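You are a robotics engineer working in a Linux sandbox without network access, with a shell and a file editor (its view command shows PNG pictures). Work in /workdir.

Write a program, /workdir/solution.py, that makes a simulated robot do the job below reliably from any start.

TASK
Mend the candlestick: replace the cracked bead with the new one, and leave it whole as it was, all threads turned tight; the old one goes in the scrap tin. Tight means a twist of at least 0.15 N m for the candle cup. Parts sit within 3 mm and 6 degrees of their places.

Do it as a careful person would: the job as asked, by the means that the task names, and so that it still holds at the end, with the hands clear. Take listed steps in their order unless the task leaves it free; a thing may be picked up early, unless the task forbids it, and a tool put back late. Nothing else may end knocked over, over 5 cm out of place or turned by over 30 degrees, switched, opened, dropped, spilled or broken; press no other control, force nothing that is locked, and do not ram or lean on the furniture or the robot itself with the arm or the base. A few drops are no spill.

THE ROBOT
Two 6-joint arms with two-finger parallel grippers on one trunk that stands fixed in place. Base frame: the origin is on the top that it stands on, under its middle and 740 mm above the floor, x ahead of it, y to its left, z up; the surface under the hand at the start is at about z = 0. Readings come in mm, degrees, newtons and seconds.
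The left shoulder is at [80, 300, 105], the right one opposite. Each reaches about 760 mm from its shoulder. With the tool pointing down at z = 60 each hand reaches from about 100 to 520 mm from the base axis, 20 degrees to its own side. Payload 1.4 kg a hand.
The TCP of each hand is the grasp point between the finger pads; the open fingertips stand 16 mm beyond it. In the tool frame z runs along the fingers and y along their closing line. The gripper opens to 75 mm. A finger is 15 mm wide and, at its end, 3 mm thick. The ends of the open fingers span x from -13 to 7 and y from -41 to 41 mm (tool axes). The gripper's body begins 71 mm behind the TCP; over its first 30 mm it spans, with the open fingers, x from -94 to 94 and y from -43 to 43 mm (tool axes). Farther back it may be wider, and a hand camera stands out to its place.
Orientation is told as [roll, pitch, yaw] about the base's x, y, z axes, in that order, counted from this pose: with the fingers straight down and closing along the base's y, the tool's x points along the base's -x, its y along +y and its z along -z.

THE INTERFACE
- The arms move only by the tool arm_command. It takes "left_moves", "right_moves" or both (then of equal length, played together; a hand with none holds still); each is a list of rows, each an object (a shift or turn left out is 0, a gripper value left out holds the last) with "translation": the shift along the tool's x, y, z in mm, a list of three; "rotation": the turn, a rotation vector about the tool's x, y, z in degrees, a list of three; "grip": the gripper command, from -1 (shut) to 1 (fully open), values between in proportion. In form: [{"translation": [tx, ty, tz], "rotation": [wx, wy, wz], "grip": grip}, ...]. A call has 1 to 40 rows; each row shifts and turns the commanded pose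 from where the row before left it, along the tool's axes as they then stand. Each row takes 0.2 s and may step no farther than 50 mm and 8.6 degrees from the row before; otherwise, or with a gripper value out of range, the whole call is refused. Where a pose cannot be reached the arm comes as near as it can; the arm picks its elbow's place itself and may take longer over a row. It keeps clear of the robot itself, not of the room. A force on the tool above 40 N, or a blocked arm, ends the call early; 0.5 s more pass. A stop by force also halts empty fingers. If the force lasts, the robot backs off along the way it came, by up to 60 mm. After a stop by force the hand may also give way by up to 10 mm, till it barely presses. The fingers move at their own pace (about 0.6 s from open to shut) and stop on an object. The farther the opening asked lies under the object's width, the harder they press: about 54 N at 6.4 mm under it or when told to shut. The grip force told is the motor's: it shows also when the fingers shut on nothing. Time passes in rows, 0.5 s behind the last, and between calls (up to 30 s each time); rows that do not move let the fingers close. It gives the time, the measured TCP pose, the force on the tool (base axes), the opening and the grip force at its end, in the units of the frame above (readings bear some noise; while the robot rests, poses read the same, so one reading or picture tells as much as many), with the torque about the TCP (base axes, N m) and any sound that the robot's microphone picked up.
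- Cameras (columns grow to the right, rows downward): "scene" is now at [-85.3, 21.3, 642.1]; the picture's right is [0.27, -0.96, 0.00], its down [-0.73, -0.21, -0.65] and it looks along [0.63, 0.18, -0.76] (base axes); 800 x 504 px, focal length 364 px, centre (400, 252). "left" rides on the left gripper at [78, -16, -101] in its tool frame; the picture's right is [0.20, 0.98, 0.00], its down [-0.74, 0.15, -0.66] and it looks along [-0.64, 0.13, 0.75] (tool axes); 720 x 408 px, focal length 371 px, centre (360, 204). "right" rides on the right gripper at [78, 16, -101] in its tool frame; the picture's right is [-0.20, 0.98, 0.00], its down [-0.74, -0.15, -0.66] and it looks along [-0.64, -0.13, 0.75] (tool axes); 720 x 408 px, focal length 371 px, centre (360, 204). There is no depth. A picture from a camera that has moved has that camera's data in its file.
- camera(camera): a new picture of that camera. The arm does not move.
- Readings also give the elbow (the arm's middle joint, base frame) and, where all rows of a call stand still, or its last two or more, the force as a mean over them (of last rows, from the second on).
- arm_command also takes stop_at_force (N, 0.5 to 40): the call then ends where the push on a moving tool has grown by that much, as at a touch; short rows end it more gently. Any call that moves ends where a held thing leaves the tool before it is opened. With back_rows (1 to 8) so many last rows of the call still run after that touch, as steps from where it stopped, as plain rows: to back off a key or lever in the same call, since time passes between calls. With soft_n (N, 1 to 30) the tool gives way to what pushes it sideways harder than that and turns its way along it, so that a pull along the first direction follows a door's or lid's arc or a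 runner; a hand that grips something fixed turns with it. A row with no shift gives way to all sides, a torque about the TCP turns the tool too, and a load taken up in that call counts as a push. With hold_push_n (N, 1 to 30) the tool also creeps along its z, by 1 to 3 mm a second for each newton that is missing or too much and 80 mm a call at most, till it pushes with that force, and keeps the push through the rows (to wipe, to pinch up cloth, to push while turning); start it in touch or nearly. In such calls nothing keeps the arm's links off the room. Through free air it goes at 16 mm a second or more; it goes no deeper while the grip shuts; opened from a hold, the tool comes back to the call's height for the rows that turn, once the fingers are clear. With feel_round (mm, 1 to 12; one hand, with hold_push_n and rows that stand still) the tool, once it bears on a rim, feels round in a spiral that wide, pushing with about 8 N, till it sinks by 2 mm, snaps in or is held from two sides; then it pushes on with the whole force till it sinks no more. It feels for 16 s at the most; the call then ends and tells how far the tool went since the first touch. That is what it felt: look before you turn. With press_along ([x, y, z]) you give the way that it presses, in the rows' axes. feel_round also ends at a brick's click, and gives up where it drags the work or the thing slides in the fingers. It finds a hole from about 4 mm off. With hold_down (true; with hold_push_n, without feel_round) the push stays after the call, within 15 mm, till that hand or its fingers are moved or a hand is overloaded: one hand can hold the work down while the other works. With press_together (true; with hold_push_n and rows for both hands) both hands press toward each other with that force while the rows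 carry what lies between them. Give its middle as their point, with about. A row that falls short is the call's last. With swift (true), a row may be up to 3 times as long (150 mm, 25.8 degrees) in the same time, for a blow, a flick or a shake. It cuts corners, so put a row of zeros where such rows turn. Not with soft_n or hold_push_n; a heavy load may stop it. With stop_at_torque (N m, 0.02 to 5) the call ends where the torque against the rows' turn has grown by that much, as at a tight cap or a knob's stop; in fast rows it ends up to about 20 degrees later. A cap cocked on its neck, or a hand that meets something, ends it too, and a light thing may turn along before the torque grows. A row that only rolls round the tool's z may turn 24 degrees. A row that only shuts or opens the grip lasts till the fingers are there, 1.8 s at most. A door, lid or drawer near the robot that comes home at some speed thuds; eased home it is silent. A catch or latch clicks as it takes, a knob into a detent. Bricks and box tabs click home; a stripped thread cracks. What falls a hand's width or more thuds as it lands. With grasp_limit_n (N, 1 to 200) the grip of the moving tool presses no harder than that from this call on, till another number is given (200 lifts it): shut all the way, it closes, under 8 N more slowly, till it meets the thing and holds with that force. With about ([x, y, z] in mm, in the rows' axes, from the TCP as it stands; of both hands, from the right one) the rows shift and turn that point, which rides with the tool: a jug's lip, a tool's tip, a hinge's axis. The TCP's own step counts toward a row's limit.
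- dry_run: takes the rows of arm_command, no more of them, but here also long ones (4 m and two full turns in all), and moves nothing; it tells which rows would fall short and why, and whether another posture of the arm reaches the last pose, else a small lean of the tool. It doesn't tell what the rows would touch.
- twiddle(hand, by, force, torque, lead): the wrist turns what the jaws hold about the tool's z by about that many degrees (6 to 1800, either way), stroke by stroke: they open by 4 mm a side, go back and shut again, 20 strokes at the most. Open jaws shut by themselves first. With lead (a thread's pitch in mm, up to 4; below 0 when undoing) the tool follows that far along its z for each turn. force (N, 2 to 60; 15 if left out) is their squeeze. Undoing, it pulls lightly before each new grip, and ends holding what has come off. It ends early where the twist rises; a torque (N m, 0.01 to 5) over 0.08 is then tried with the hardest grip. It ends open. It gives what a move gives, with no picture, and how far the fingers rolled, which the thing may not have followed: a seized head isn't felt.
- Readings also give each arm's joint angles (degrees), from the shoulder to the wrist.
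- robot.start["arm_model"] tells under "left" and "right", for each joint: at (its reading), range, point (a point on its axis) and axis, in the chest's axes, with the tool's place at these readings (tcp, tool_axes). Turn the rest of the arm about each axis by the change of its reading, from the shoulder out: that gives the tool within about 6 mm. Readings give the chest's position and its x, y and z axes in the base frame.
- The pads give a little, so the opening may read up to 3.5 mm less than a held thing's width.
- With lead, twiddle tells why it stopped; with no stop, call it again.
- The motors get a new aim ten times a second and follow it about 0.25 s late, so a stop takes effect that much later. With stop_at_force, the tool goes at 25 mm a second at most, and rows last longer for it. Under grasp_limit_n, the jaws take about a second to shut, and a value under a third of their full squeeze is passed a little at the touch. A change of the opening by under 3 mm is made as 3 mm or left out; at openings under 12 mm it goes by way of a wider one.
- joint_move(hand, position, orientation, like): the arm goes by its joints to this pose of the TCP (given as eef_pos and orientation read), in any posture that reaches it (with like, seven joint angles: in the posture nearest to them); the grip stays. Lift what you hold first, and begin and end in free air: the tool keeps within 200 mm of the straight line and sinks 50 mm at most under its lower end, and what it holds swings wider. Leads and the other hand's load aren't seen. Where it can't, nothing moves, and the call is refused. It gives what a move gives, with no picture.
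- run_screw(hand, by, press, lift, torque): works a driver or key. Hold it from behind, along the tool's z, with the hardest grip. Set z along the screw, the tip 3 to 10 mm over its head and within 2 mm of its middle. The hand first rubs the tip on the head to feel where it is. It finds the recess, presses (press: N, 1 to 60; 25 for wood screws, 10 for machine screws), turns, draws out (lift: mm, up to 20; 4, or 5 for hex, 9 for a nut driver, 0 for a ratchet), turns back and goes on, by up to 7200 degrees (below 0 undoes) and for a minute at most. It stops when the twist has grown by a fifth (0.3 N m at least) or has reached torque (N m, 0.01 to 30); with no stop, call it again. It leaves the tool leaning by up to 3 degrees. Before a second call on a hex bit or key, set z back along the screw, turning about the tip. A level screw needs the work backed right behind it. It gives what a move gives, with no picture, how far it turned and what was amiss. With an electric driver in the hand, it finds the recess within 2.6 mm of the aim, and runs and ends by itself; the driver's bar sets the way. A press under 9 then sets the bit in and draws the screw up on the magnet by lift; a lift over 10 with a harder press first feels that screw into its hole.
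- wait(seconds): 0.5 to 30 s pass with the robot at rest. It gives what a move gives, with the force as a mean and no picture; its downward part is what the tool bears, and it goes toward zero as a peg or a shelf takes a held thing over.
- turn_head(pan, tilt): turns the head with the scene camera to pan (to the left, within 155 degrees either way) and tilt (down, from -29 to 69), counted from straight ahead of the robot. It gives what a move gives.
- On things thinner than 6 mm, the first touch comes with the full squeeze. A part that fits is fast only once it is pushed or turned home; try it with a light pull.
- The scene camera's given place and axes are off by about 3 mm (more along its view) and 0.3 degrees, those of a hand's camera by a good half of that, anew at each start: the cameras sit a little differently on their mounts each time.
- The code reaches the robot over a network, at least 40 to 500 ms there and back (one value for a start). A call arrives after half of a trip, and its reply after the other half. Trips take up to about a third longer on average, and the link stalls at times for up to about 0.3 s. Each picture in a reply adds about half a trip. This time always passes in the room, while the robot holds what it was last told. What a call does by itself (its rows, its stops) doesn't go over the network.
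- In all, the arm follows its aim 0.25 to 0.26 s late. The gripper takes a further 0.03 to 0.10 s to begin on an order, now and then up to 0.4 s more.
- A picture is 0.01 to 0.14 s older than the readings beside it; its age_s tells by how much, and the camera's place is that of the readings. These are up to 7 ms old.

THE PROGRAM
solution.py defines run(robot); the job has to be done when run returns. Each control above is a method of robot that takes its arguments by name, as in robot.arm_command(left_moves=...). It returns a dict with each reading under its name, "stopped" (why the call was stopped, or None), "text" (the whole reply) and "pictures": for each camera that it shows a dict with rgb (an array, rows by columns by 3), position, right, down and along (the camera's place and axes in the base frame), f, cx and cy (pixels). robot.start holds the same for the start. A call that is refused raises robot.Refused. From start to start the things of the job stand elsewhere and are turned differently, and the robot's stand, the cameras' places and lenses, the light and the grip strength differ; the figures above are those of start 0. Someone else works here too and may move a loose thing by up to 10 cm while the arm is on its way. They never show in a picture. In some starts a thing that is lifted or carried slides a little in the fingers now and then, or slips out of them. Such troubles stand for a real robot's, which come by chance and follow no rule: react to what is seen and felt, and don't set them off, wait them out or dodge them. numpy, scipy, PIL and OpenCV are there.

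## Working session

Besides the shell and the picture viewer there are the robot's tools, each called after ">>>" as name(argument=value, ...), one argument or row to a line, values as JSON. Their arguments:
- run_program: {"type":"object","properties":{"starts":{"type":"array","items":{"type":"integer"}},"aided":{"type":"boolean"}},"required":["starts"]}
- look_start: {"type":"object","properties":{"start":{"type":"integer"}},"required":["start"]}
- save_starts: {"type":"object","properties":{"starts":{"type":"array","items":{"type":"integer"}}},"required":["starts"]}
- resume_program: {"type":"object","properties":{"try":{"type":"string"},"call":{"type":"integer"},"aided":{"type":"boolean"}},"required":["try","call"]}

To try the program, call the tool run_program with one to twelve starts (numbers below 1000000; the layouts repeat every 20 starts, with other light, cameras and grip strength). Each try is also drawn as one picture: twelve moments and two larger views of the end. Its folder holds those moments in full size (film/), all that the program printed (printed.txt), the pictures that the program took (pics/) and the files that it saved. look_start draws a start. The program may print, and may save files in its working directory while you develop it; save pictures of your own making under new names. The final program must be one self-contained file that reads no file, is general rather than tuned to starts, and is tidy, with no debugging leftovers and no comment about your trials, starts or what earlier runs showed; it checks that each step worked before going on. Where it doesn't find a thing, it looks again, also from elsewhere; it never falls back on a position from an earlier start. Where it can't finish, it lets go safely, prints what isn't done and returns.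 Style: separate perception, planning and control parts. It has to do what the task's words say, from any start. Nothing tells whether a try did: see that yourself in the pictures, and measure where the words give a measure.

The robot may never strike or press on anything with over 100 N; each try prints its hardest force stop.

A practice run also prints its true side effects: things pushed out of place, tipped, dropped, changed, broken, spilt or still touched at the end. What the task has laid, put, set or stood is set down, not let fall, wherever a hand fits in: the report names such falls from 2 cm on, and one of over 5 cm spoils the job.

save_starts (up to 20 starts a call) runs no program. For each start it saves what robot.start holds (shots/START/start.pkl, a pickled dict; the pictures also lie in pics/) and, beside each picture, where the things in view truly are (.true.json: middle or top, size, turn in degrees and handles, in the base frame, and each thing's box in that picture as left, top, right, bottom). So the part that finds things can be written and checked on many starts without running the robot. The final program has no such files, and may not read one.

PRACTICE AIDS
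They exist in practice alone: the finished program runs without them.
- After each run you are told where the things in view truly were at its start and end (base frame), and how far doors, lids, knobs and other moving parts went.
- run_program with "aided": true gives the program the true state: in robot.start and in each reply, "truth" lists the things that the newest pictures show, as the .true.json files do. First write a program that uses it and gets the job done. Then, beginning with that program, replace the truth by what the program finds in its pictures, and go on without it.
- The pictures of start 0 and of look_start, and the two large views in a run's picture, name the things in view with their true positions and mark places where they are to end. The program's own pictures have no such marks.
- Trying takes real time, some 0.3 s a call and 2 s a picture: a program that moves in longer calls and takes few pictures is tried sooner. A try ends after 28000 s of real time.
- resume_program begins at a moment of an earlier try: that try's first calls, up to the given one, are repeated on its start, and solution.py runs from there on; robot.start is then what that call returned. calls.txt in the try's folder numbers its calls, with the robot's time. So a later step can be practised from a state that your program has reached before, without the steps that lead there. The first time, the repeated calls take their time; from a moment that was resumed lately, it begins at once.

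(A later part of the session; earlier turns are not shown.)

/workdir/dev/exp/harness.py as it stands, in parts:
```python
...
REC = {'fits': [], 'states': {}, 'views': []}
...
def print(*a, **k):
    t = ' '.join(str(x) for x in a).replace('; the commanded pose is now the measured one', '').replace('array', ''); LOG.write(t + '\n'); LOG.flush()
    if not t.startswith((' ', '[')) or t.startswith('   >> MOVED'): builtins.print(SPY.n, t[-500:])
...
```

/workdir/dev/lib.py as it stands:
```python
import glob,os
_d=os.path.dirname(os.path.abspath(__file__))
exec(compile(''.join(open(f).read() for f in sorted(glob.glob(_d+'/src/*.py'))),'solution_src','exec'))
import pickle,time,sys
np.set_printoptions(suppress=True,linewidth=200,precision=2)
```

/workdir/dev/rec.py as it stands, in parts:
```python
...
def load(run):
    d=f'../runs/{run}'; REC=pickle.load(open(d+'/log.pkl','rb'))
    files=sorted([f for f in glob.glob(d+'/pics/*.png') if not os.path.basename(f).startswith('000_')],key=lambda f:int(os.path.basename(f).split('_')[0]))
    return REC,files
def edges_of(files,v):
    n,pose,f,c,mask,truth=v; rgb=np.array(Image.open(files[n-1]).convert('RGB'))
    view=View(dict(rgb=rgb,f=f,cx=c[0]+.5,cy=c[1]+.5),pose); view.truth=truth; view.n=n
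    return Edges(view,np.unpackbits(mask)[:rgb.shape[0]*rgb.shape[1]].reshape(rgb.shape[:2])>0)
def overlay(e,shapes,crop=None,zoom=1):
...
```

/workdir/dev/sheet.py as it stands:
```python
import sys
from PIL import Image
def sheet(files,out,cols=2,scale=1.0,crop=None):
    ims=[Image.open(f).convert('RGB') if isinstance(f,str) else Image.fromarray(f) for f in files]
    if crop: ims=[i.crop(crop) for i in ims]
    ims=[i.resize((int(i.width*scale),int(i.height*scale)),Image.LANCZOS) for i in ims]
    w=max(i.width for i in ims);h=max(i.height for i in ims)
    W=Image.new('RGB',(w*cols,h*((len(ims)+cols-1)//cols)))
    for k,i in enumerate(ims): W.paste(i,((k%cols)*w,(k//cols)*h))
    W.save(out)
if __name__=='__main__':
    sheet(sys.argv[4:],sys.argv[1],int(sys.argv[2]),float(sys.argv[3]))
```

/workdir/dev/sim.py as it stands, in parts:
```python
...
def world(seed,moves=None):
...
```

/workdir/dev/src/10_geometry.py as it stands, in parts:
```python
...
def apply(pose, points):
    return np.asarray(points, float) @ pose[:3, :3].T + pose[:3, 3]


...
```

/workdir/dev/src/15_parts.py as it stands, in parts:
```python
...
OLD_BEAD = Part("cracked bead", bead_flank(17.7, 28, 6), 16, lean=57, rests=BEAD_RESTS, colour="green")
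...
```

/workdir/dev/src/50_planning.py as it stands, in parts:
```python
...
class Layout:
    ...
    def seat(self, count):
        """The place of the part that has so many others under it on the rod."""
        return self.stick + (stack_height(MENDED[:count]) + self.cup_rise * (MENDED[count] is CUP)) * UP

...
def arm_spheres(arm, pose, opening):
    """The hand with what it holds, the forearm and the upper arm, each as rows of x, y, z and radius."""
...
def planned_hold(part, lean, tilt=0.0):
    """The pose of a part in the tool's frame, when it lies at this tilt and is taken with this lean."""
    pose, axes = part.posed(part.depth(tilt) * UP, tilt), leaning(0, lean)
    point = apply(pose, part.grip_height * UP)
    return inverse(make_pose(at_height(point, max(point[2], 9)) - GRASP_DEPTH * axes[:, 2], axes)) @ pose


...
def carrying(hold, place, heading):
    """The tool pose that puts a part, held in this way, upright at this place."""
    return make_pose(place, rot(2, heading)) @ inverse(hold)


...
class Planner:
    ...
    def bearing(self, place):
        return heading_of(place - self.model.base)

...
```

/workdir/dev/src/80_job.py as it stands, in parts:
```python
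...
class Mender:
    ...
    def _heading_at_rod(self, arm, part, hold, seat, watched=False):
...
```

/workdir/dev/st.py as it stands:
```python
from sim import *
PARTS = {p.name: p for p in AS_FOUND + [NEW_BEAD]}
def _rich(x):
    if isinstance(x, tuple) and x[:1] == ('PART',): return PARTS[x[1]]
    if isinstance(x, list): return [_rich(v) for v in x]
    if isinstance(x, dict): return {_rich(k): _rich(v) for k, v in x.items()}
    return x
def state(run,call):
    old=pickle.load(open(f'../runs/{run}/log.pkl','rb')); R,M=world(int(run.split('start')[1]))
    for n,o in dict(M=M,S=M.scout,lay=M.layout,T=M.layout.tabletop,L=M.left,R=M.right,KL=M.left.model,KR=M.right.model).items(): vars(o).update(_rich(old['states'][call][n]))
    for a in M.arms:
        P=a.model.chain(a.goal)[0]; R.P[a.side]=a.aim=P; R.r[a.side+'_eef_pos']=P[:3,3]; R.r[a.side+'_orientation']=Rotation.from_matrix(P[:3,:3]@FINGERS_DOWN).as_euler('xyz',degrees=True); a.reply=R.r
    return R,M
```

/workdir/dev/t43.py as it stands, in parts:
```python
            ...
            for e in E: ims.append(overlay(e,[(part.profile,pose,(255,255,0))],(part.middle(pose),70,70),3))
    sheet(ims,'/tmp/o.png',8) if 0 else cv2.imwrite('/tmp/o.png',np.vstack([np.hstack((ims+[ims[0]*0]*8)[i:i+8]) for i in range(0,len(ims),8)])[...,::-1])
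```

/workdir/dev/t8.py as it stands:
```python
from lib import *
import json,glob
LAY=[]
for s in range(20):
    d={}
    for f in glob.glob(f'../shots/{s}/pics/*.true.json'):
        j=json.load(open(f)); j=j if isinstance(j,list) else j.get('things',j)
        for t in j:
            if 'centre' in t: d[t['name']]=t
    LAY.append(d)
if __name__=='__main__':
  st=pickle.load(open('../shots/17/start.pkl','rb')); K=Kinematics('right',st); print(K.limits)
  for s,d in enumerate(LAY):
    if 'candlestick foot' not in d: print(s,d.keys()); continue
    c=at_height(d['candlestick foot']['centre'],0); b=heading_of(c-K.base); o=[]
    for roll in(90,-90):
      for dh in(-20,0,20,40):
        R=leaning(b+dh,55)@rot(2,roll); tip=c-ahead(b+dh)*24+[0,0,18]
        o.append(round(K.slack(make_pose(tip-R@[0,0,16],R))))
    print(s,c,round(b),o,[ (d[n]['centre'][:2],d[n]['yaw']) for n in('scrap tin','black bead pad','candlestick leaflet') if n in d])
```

View /workdir/runs/043_start41/film.png

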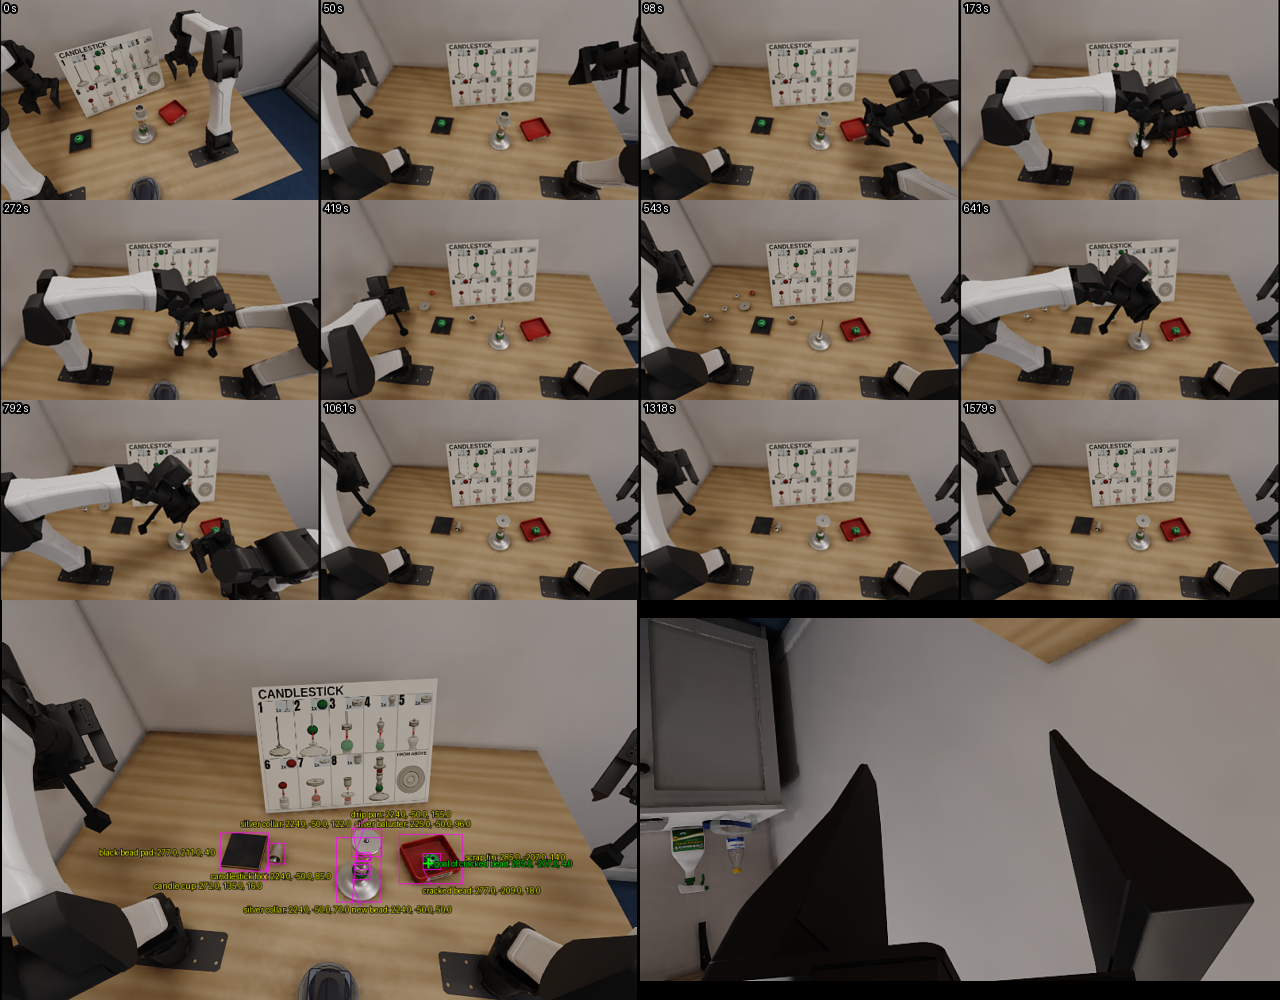

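```bash
cd /workdir/dev; grep -B9 -A3 ">> foot 175" ../runs/043_start40/log.txt | cut -c1-200; echo; grep -B16 "did not go down" ../runs/043_start43/log.txt | cut -c1-200; echo;  grep -B17 "did not find the rod" ../runs/043_start44/log.txt | cut -c1-200; echo; grep -B8 "not seen in the jaws" ../runs/043_start44/log.txt | cut -c1-200; ./py -c "
from t8 import *
print(LAY[0]['scrap tin'],LAY[0]['black bead pad'],LAY[0]['candlestick leaflet'],[ (d['scrap tin']['size'],d['black bead pad']['size']) for d in LAY[:5] if 'black bead pad' in d])"
```

```text
   confirm_part #[33] 0.34 at [434.1 274.2   0.6] d [-0.   0.4  0.6] | candle cup err [-7.9 -0.8  0.4] t0 y-87.0
[152 364s] take_from_rod
   confirm_stick #[34] 0.39 at [306.8 151.9  -1. ] d [ 1.   1.9 -0.6] | candlestick foot err [-3.2 -0.1 -1. ] t0 y-116.0
   width -1.2000000000000028
[160 382s] park left drip pan
   confirm_part #[35] 0.59 at [378.8   4.2  -0.6] d [ 0.7  0.9 -0.6] | drip pan err [-7.2  1.2 -0.9] t0 y-127.0
[167 396s] take_from_rod
   confirm_stick #[36] 0.41 at [306.8 151.9  -0.4] d [0.  0.  0.6] | candlestick foot err [-3.2 -0.1 -0.4] t0 y-116.0
   width -1.1999999999999993
   >> foot 175 [310.0, 152.0, 85.0] [297.0, 155.0, 85.0] 0
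[175 414s] park left red bead
   confirm_part #[37] 0.48 at [296.7 484.4   3.5] d [ 0.3 -0.3  3.5] | jasper bead err [-7.3 -3.6  3.5] t0 y-41.0
[181 427s] take_from_rod

   offset [ 6.5 11.8 11.1] ('true', ([ 6., 12.]), np.float64(11.0), 5) hold [ 0.9 -1.1  9. ]
   find_rod #[64] 0.49 at [114.7  98.6   3.3] d [0. 0. 2.] | candlestick foot err [-5.3  0.6  3.3] t0 y-101.0
   find_rod #[65] 0.49 at [114.7  98.6   1.5] d [0.  0.  0.2] | candlestick foot err [-5.3  0.6  1.5] t0 y-101.0
   find_in_jaws #[65] 0.68 at [114.7  98.7 182.5] d [0.1 0.1 0.4] | new bead err [-5.2  0.6  1.5] t6 y170.0
   find_in_jaws #[64] 0.47 at [113.7  99.1 183.1] d [-1.1  0.4  0.6] | new bead err [-6.3  1.   2.1] t6 y170.0
   offset [-0.4  0.7 11. ] ('true', ([0., 0.]), np.float64(11.0), 6) hold [ 1.1 -1.7  8.6]
[327 791s] _feel_for_hole left  new bead
   feel [ 1.   0.8 -6.2] goal [-0.  0.] [2.0, 0.0, 0.8] (([ 1.,  0., -6.]), 6, 0)
   feel [  0.5   0.4 -13.8] goal [-3.  -2.3] [1.6, -0.9, 1.1] (([  1.,   0., -13.]), 6, 0)
   passes 1 [  0.9   0.5 -13.8]
   find_rod #[66] 0.56 at [114.8  98.6  -3. ] d [ 0.   0.  -4.2] | candlestick foot err [-5.2  0.6 -3. ] t0 y-101.0
   find_rod #[67] 0.62 at [114.8  98.6  -3.2] d [ 0.   0.  -4.5] | candlestick foot err [-5.2  0.6 -3.2] t0 y-101.0
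   find_in_jaws #[67] 0.61 at [116.   98.9 158.6] d [-0.1 -0.2 -0.3] | new bead err [-5.1  0.9  0.6] t5 y169.0
   find_in_jaws #[66] 0.43 at [115.2  99.2 159.2] d [-0.8  0.3  0.6] | new bead err [-5.9  1.2  1.2] t5 y169.0
   offset [ 0.8  0.8 -8.2] ('true', ([1., 0.]), np.float64(-12.0), 5) hold [-2.2 -2.1  5.9]
   >> foot 334 [120.0, 98.0, 85.0] [116.0, 87.0, 85.0] 0
Trouble: the new bead did not go down the rod.

   width -0.8999999999999986
[341 796s] thread_on left upper collar
   find_rod #[77] 0.48 at [240.6  34.5  -2. ] d [ 0.   0.  -1.4] | candlestick foot err [-6.4 -1.5 -2. ] t0 y-70.0
   find_rod #[78] 0.32 at [240.6  34.5  -3.5] d [ 0.   0.  -2.9] | candlestick foot err [-6.4 -1.5 -3.5] t0 y-70.0
   find_in_jaws #[78] 0.31 at [238.2  39.7 176.3] d [-0.8  1.3 -2.1] | silver collar err [-7.8  2.6 -3.7] t2 y-52.0
   find_in_jaws #[77] 0.20 at [239.   40.4 178.3] d [0.8 0.7 2. ] | silver collar err [-7.   3.3 -1.7] t2 y-52.0
   offset [-2.   5.6  9.8] ('true', ([-1.,  1.]), np.float64(10.0), 2) hold [-0.8  0.5  7.5]
   find_rod #[79] 0.51 at [240.4  34.5  -1.5] d [ 0.   0.  -0.9] | candlestick foot err [-6.6 -1.5 -1.5] t0 y-70.0
   find_rod #[80] 0.31 at [240.5  34.4  -3.1] d [ 0.1 -0.1 -2.5] | candlestick foot err [-6.5 -1.6 -3.1] t0 y-70.0
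   find_in_jaws #[80] 0.28 at [242.8  34.  176.4] d [ 1.1 -1.5 -2.9] | silver collar err [-6.2  0.9 -4.6] t2 y-52.0
   find_in_jaws #[79] 0.23 at [242.5  33.7 178.3] d [-0.3 -0.2  1.9] | silver collar err [-6.5  0.7 -2.7] t2 y-52.0
   offset [ 2.2 -0.6  9.5] ('true', ([ 2., -3.]), np.float64(11.0), 2) hold [-1.9  0.3  9.1]
[353 817s] _feel_for_hole left  upper collar
   feel [-1.1 -0.1 -1.9] goal [-0.  0.] [-0.1, -1.7, 4.4] (([ 1., -3.,  0.]), 1, 0)
   feel [-0.2  0.3 -2.8] goal [3.7 0.8] [-2.7, 1.7, 4.1] (([ 1., -3.,  0.]), 1, 0)
   >> foot 356 [247.0, 36.0, 85.0] [245.0, 38.0, 87.0] 2
   feel [ -8.    5.4 -12.6] goal [-5.9  0.8] [2.3, -0.8, 0.4] (([ -3.,   2., -13.]), 3, 2)
Trouble: the upper collar did not find the rod.

   feel [-0.2  0.  -2.2] goal [3.6 1.1] [-1.7, 0.4, 3.5] (([ 2. , -4. ,  0.2]), 2, 0)
   feel [-3.8 -1.  -1.8] goal [-6.   0.4] [1.8, -1.9, 5.0] (([ 1. , -3. ,  0.2]), 2, 0)
   feel [ 1.9 -4.9 -2.9] goal [ 4.3 -4.1] [-0.6, 0.9, 2.7] (([ 3. , -6. , -0.8]), 10, 0)
   passes 3 [ 1.3 -5.2 -2.9]
   find_rod #[113] 0.48 at [240.8  34.6  -3.5] d [ 0.   0.  -0.9] | candlestick foot err [-6.2 -1.4 -3.5] t0 y-70.0
   find_rod #[114] 0.37 at [240.8  34.6  -3.7] d [ 0.  0. -1.] | candlestick foot err [-6.2 -1.4 -3.7] t0 y-70.0
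   find_in_jaws #[114] 0.29 at [241.2  32.4 158.3] d [-1.9  2.8 -7.3] | candle cup err [ -8.1   1.9 -11. ] t9 y-66.0
   find_in_jaws #[113] 0.00 at [241.8  32.9 160.9] d [0.6 0.5 2.6] | candle cup err [-7.5  2.4 -8.4] t9 y-66.0
Trouble: the candle cup is not seen in the jaws.
{'name': 'scrap tin', 'centre': [304.0, -136.0, 14.0], 'size': [110.0, 90.0, 28.0], 'yaw': -80.0, 'tilt': 0, 'foot_top_z': [0.0, 28.0]} {'name': 'black bead pad', 'centre': [328.0, 350.0, 4.0], 'size': [90.0, 90.0, 8.0], 'yaw': -95.0, 'tilt': 0, 'foot_top_z': [0.0, 8.0], 'box': [377, 0, 561, 46]} {'name': 'candlestick leaflet', 'centre': [611.0, 62.0, 133.0], 'size': [420.0, 193.0, 265.0], 'yaw': -85.0, 'tilt': 0, 'foot_top_z': [0.0, 265.0], 'box': [0, 179, 312, 408]} [([110.0, 90.0, 28.0], [90.0, 90.0, 8.0]), ([110.0, 90.0, 28.0], [90.0, 90.0, 8.0]), ([110.0, 90.0, 28.0], [90.0, 90.0, 8.0]), ([110.0, 90.0, 28.0], [90.0, 90.0, 8.0]), ([110.0, 90.0, 28.0], [90.0, 90.0, 8.0])]
```

```bash
cd /workdir/dev; cat > t45.py <<'E'
from rec import *
run=sys.argv[1]; ns=list(map(int,sys.argv[2:])); REC,files=load(run); ims=[]
for n in ns:
    fs=[f for f in REC['fits'] if f['views'][0][0]==n]
    e=edges_of(files,fs[-1]['views'][0])
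    last={f['who']:f for f in fs}
    ims.append(overlay(e,[(f['profile'],f['pose'],(255,255,0) if 'jaws' in w else (0,255,255)) for w,f in last.items()],(apply(fs[-1]['pose'],[0,0,fs[-1]['profile'][-1,1]-15]),130,130),3))
cv2.imwrite('/tmp/o.png',np.vstack([np.hstack((ims+[ims[0]*0]*4)[i:i+4]) for i in range(0,len(ims),4)])[...,::-1])
E
grep -B22 "not seen in the jaws" ../runs/043_start44/log.txt | grep -E "find_in|offset" | cut -c1-160; ./py t45.py 043_start44 77 78 79 80 109 110 111 112
```

```text
   offset [  0.    0.8 -12.4] ('true', ([0., 0.]), np.float64(-10.75), 1) hold [-2.5 -0.1 11.9]
   find_in_jaws #[112] 0.34 at [239.9  38.6 176.1] d [-1.3  1.9 -0.5] | candle cup err [-7.1  1.4 -3.1] t2 y-64.0
   find_in_jaws #[111] 0.24 at [239.6  38.2 178.1] d [-0.4 -0.3  2. ] | candle cup err [-7.5  1.1 -1.1] t2 y-64.0
   offset [-1.1  4.1  9.7] ('true', ([0., 1.]), np.float64(9.25), 2) hold [ 1.3 -0.2  7.5]
   find_in_jaws #[114] 0.29 at [241.2  32.4 158.3] d [-1.9  2.8 -7.3] | candle cup err [ -8.1   1.9 -11. ] t9 y-66.0
   find_in_jaws #[113] 0.00 at [241.8  32.9 160.9] d [0.6 0.5 2.6] | candle cup err [-7.5  2.4 -8.4] t9 y-66.0Traceback (most recent call last):
  File "/workdir/dev/t45.py", line 5, in <module>
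    e=edges_of(files,fs[-1]['views'][0])
                     ~~^^^^
IndexError: list index out of range
```

View /tmp/o.png

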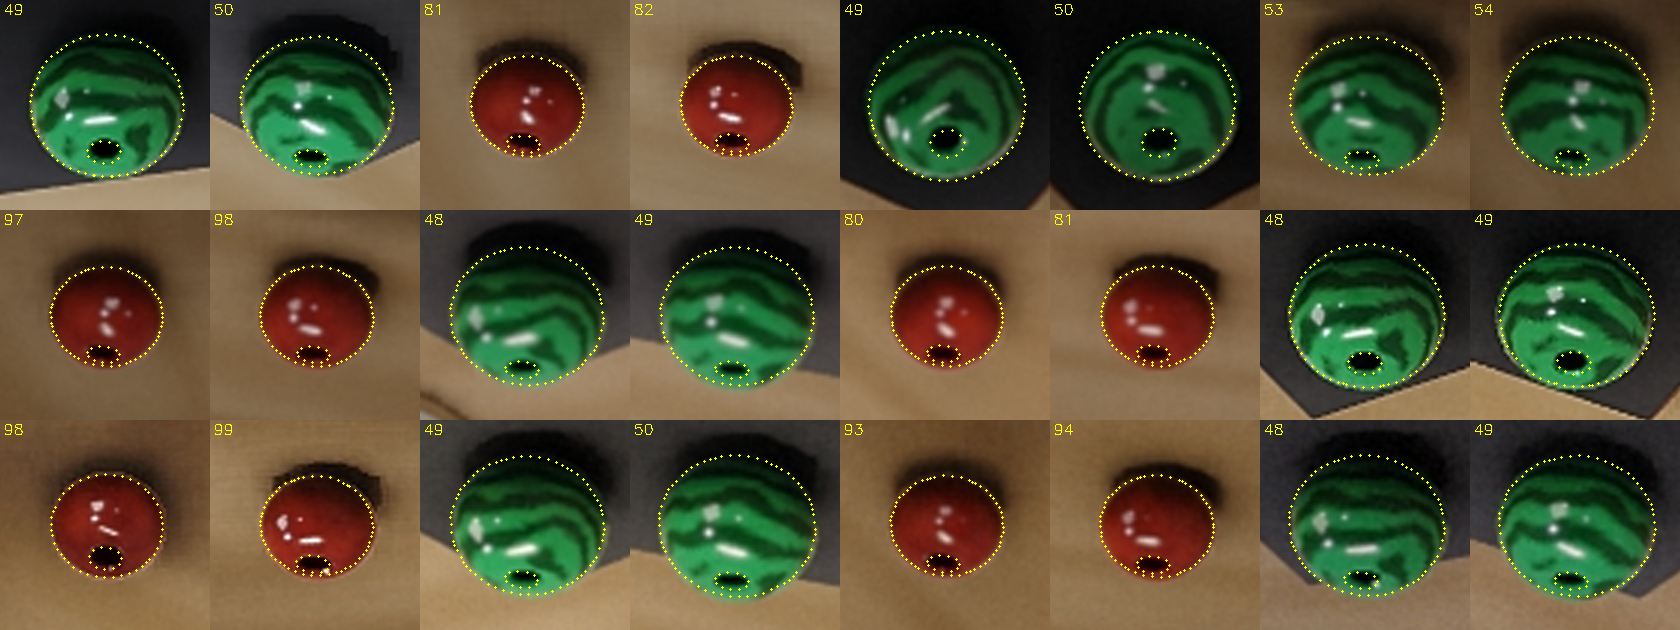

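```bash
cd /workdir/dev; ./py t45.py 043_start44 77 78 79 80 111 112 113 114
```

```text
(no output)
```

View /tmp/o.png

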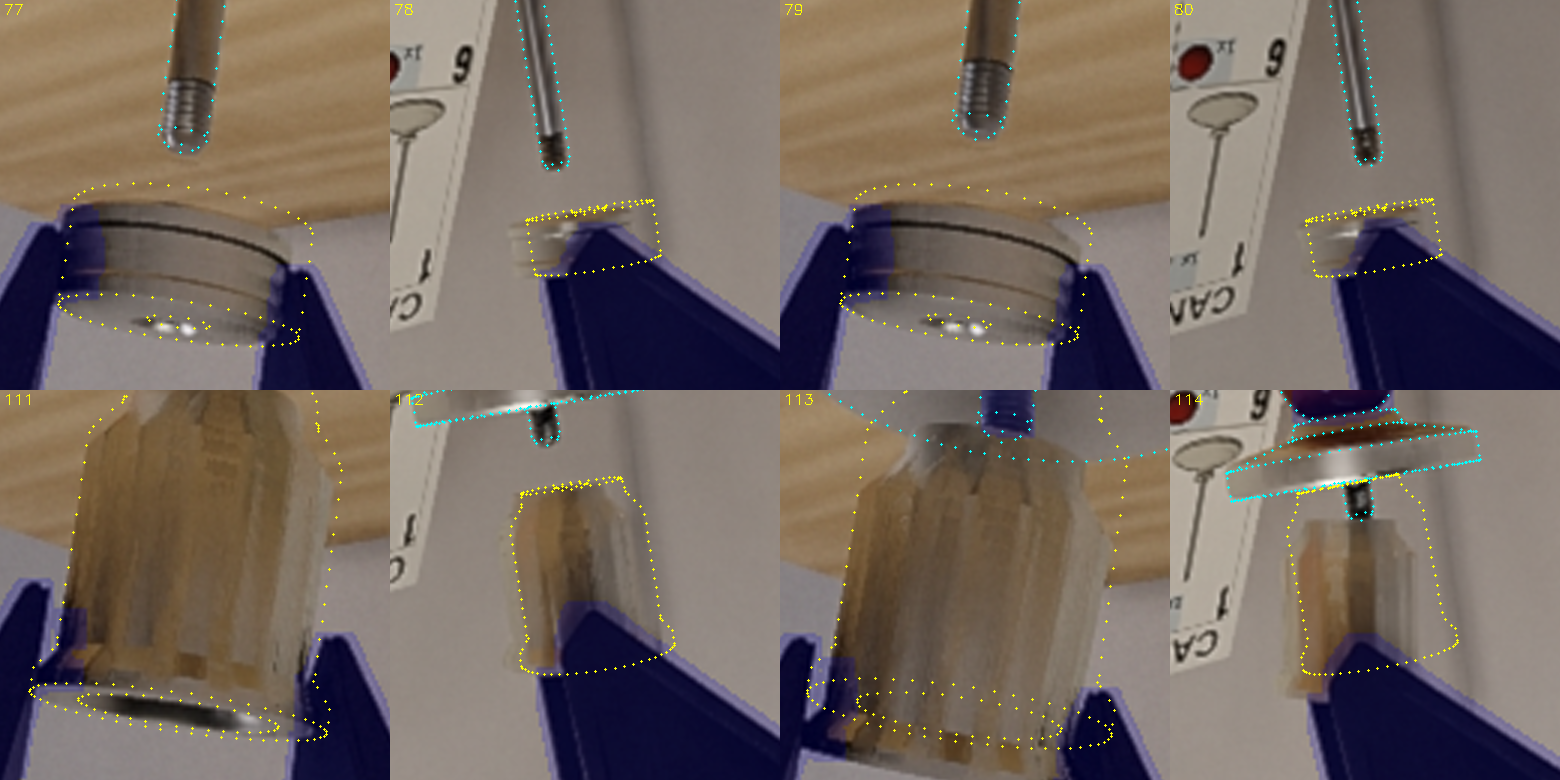

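```bash
cd /workdir/dev; sed -n '168,178p' ../runs/043_start40/calls.txt | cut -c1-220; ls ../runs/043_start40/pics | sed -n '36,42p'; sed -n '326,336p' ../runs/043_start43/calls.txt | cut -c1-200; grep ">> foot" ../runs/043_start4[34]/log.txt ../runs/042_*/log.txt | awk '{gsub(/[\[\],]/,""); d=sqrt(($5-$8)^2+($6-$9)^2); if(d>4) print $1,$4,d}'
```

```text
168 400.0 s arm_command
169 402.3 s arm_command
170 402.7 s camera
171 404.6 s arm_command
172 406.1 s arm_command
173 407.7 s arm_command
174 409.8 s arm_command
175 414.1 s arm_command
176 418.9 s arm_command
177 420.8 s arm_command
178 423.7 s arm_command
044_right.png
047_right.json
047_right.png
049_right.json
049_right.png
052_right.json
052_right.png
326 789.6 s arm_command
327 790.8 s arm_command
328 792.9 s arm_command
329 794.4 s arm_command
330 796.1 s arm_command
331 796.5 s camera
332 797.1 s camera
333 806.4 s arm_command
334 813.1 s arm_command
335 817.9 s arm_command
336 825.8 s arm_command
../runs/043_start43/log.txt: 227 4.12311
../runs/043_start43/log.txt: 233 15.2315
../runs/043_start43/log.txt: 334 11.7047
../runs/043_start43/log.txt: 335 24.6982
```

```bash
cd /workdir/dev; grep -A22 -E "^\[2[12][0-9] " ../runs/043_start43/log.txt | cut -c1-170 | head -30;  grep -A8 "did not go down" ../runs/043_start43/log.txt | cut -c1-170; ls ../runs/043_start43/film
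```

```text
[213 540s] park left lower collar
   confirm_part #[42] 0.44 at [277.8 623.5   2.5] d [-0.3  0.2  2.5] | silver collar err [-12.2  -9.5   2.5] t0 y-5.0
[219 556s] take_from_rod
   locate_stick #[43] 0.48 at [119.1 109.7   2.2] d [0.3 0.  2.2] | candlestick foot err [-6.9  1.7  2.2] t0 y-104.0
   confirm_stick #[44] 0.39 at [120.1 109.7   1.3] d [ 1.   0.  -0.9] | candlestick foot err [-5.9  1.7  1.3] t0 y-104.0
   >> foot 227 [127.0, 107.0, 85.0] [126.0, 111.0, 86.0] 2
   >> foot 228 [126.0, 111.0, 86.0] [126.0, 112.0, 87.0] 2
   >> foot 229 [126.0, 112.0, 87.0] [126.0, 112.0, 87.0] 2
   >> foot 230 [126.0, 112.0, 87.0] [126.0, 112.0, 87.0] 2
   >> foot 231 [126.0, 112.0, 87.0] [126.0, 112.0, 87.0] 2
   >> foot 232 [126.0, 112.0, 87.0] [126.0, 112.0, 87.0] 2
   width -1.0
   >> foot 233 [126.0, 112.0, 87.0] [120.0, 98.0, 85.0] 0
[233 593s] put_in_tin right cracked bead
[241 613s] finds_in_tin
   -> True
[243 613s] take_from_table new bead
   lying new bead tilt 0 h 0 (0.8s) #[48] 0.58 at [191.4 365.6   8. ] d [-2.7 -2.6 -0. ] | new bead err [-7.6 -1.4 -0. ] t0 y-92.0
   confirm_part #[49] 0.56 at [191.2 365.2   8. ] d [-0.2 -0.4  0. ] | new bead err [-7.8 -1.8 -0. ] t0 y-92.0
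   width -0.5
[253 638s] park left new bead
   confirm_part #[50] 0.61 at [294.  246.2   0. ] d [0.2 0.2 0. ] | new bead err [-6.   0.2  0. ] t0 y-41.0
[259 651s] take_from_table new bead
   lying new bead tilt 0 h 0 (1.1s) #[51, 52] 0.55 at [292.8 244.8   0.5] d [-1.2 -1.4  0.5] | new bead err [-7.2 -1.2  0.5] t0 y-41.0
   confirm_part #[53] 0.61 at [291.7 245.6   0.5] d [-1.   0.7  0. ] | new bead err [-8.3 -0.4  0.5] t0 y-41.0
Trouble: the new bead did not go down the rod.
[334 813s] recover
   >> foot 335 [116.0, 87.0, 85.0] [125.0, 110.0, 85.0] 0
   locate_stick #[68] 0.49 at [117.7 111.4   1.8] d [ 3.  12.8  1.8] | candlestick foot err [-7.3  1.4  1.8] t0 y-109.0
[338 834s] park left new bead
   confirm_part #[69] 0.55 at [429.3 557.3  -0.1] d [ 0.7 -0.9 -0.1] | new bead err [-8.7 -3.7 -0.1] t0 y-39.0
[344 848s] take_from_table new bead
   lying new bead tilt 0 h 0 (1.3s) #[70, 71] 0.58 at [430.  559.6  -0.8] d [ 0.6  2.3 -0.7] | new bead err [-8.  -1.4 -0.8] t0 y-39.0
   confirm_part #[72] 0.56 at [429.8 559.8  -0.8] d [-0.2  0.2  0. ] | new bead err [-8.2 -1.2 -0.8] t0 y-39.0
00_0s.png
01_51s.png
02_126s.png
03_177s.png
04_283s.png
05_444s.png
06_615s.png
07_759s.png
08_947s.png
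09_1167s.png
10_1519s.png
11_1667s.png
```

```bash
cd /workdir/dev; cat > t46.py <<'E'
from sim import *
for s in range(20):
    R,M=world(s); lay=M.layout; lay.threaded=[OLD_BEAD]; o=[]
    for arm in M.arms[::-1]:
        r=[]
        for lean in (60,57,54,51):
            hold=planned_hold(OLD_BEAD,lean); h=M._heading_at_rod(arm,OLD_BEAD,hold,lay.seat(0))
            r.append(None if h is None else (round(h-M.plan[arm].bearing(lay.stick))))
        o.append(r)
    print(s,lay.stick[:2],o)
from st import state
for call in (219,):
    R,M=state('043_start43',call); lay=M.layout
    for lean in (57,54,51):
        hold=planned_hold(OLD_BEAD,lean); h=M._heading_at_rod(M.right,OLD_BEAD,hold,lay.seat(0)); print(lean,h)
        P=carrying(hold,lay.seat(0),0); sp=arm_spheres(M.right,P,36)[0]; sp[:,:3]-=lay.stick
        g=np.hypot(np.hypot(sp[:,0],sp[:,1])-3,np.maximum(sp[:,2]-170,0))-sp[:,3]; i=np.argsort(g)[:3]; print(g[i],sp[i])
E
./py t46.py
```

```text
0 [310. 150.] [[0, 0, 0, 0], [45, 45, -30, -30]]
1 [226. -52.] [[None, -30, -30, -30], [-15, 0, 0, 0]]
2 [193. 152.] [[0, 0, 0, 0], [None, 45, -45, -45]]
3 [127. 107.] [[None, None, None, 15], [None, -45, -45, -45]]
4 [243.  39.] [[-15, 0, 0, 0], [30, 30, -30, -30]]
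5 [313. 192.] [[0, 0, 0, 0], [45, 45, -30, -30]]
6 [342. 126.] [[0, 0, 0, 0], [30, 30, -30, -15]]
7 [318. 116.] [[-15, -15, -15, -15], [45, -30, -30, -30]]
8 [206. 147.] [[0, 0, 0, 0], [-45, -45, -45, -45]]
9 [168.  94.] [[0, 0, 0, 0], [-45, -45, -45, -45]]
10 [179.  68.] [[15, 0, 0, 0], [-45, -45, -45, -30]]
11 [202.  73.] [[-15, 0, 0, 0], [-45, -45, -45, -30]]
12 [235.  59.] [[-15, -15, -15, -15], [-45, -30, -30, -30]]
13 [342. 137.] [[-15, -15, 0, 0], [30, 30, 30, 15]]
14 [294. 161.] [[0, 0, 0, 0], [45, 45, 45, 30]]
15 [179.   0.] [[30, 30, 30, -15], [-30, -30, -30, -15]]
16 [384. 106.] [[-15, -15, -15, -15], [30, 15, 0, 0]]
17 [280.  71.] [[0, 0, 0, 0], [45, 30, -30, -30]]
18 [390.  93.] [[-15, -15, 0, 0], [-15, 0, 0, 0]]
19 [322.  50.] [[-30, -30, -30, -30], [-30, -30, -15, 0]]
57 None
[11.   11.   11.13] [[ -0.42  20.    64.2    6.  ]
 [ -0.42 -20.    64.2    6.  ]
 [  2.22 -19.    51.75   5.  ]]
54 None
[10.87 10.87 11.  ] [[ -6.26 -22.    82.51   9.  ]
 [ -6.26  22.    82.51   9.  ]
 [  0.21  20.    64.2    6.  ]]
51 96.83398409053973
[ 6.06  6.06 10.49] [[-19.89 -11.   173.62  14.  ]
 [-19.89  11.   173.62  14.  ]
 [ -4.66 -22.    82.79   9.  ]]
```

```bash
cd /workdir/dev; cp -r src bak/src_043; grep -n "\.tin\b\|\.pad\b" src/*.py | cut -c1-170; grep -n "jaw_opening\|grips(" src/*.py | cut -c1-150
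```

```text
src/50_planning.py:45:        return PAD_HEIGHT if apart(place, self.pad) < 52 else 0.0
src/50_planning.py:60:        if self.tin is not None and "tin" not in without:
src/50_planning.py:61:            posts.append((*self.tin[:2], 72, 28))
src/50_planning.py:62:        if self.pad is not None and "pad" not in without:
src/50_planning.py:63:            posts.append((*self.pad[:2], 64, PAD_HEIGHT))
src/50_planning.py:321:        without = [part, "table", "pad" if apart(place, self.layout.pad) < 70 else None]
src/50_planning.py:369:        lanes += [(layout.tin, min(bases, key=lambda base: base[1]), 110, 160)]
src/70_scout.py:46:        self.layout.pad = at_height(self.layout.loose[NEW_BEAD][:3, 3], 0)
src/70_scout.py:157:        return any(apart(place, self.layout.tin) < 45 for view in views
src/70_scout.py:165:            known += [(layout.stick + 12 * UP, 52), (layout.tin + 12 * UP, 50)] + [(place, 20) for place in tried]
src/70_scout.py:180:            yield view, changed_places(before, self.edges(view), self.layout.pad + 12 * UP)
src/70_scout.py:190:                self.layout.tin = place
src/70_scout.py:207:                if min(apart(place, old), apart(place, layout.tin) - 30) > 30:
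src/80_job.py:180:        place, hold = self.layout.tin + 5 * UP, planned_hold(arm.held, 25)
src/50_planning.py:116:def jaw_opening(part):
src/50_planning.py:326:            room = self.room(way_between(tool, off_table(tool)), jaw_opening(part), without)
src/50_planning.py:348:                if (self.room([tool], jaw_opening(part), ["table"]) > room
src/50_planning.py:349:                        and self.room(way_between(tool, off_table(tool)), jaw_opening(part), ["table"]) > room):
src/60_arm.py:115:    def grips(self, part):
src/80_job.py:112:        if arm.held and not arm.grips(arm.held):
src/80_job.py:136:        self.go(arm, off_rod(carrying(hold, layout.seat(count), heading)), jaw_opening(part))
src/80_job.py:157:        self.go(arm, off_table(in_jaws_plane(part, loose[part], heading)[0] @ inverse(hold)), jaw_opening(part))
src/80_job.py:172:        self._set_down(arm, tool, jaw_opening(part))
src/80_job.py:185:        heading = self.plan[arm].best_heading(place, poses_for, jaw_opening(arm.held), ["table", "tin"])
src/80_job.py:236:        self._let_go(arm, off_rod, jaw_opening(part))
src/80_job.py:274:        return self.plan[arm].best_heading(seat, poses_for, jaw_opening(part), ["stack"],
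src/80_job.py:296:        if not arm.grips(part):
src/80_job.py:300:        if not arm.grips(arm.held):
```

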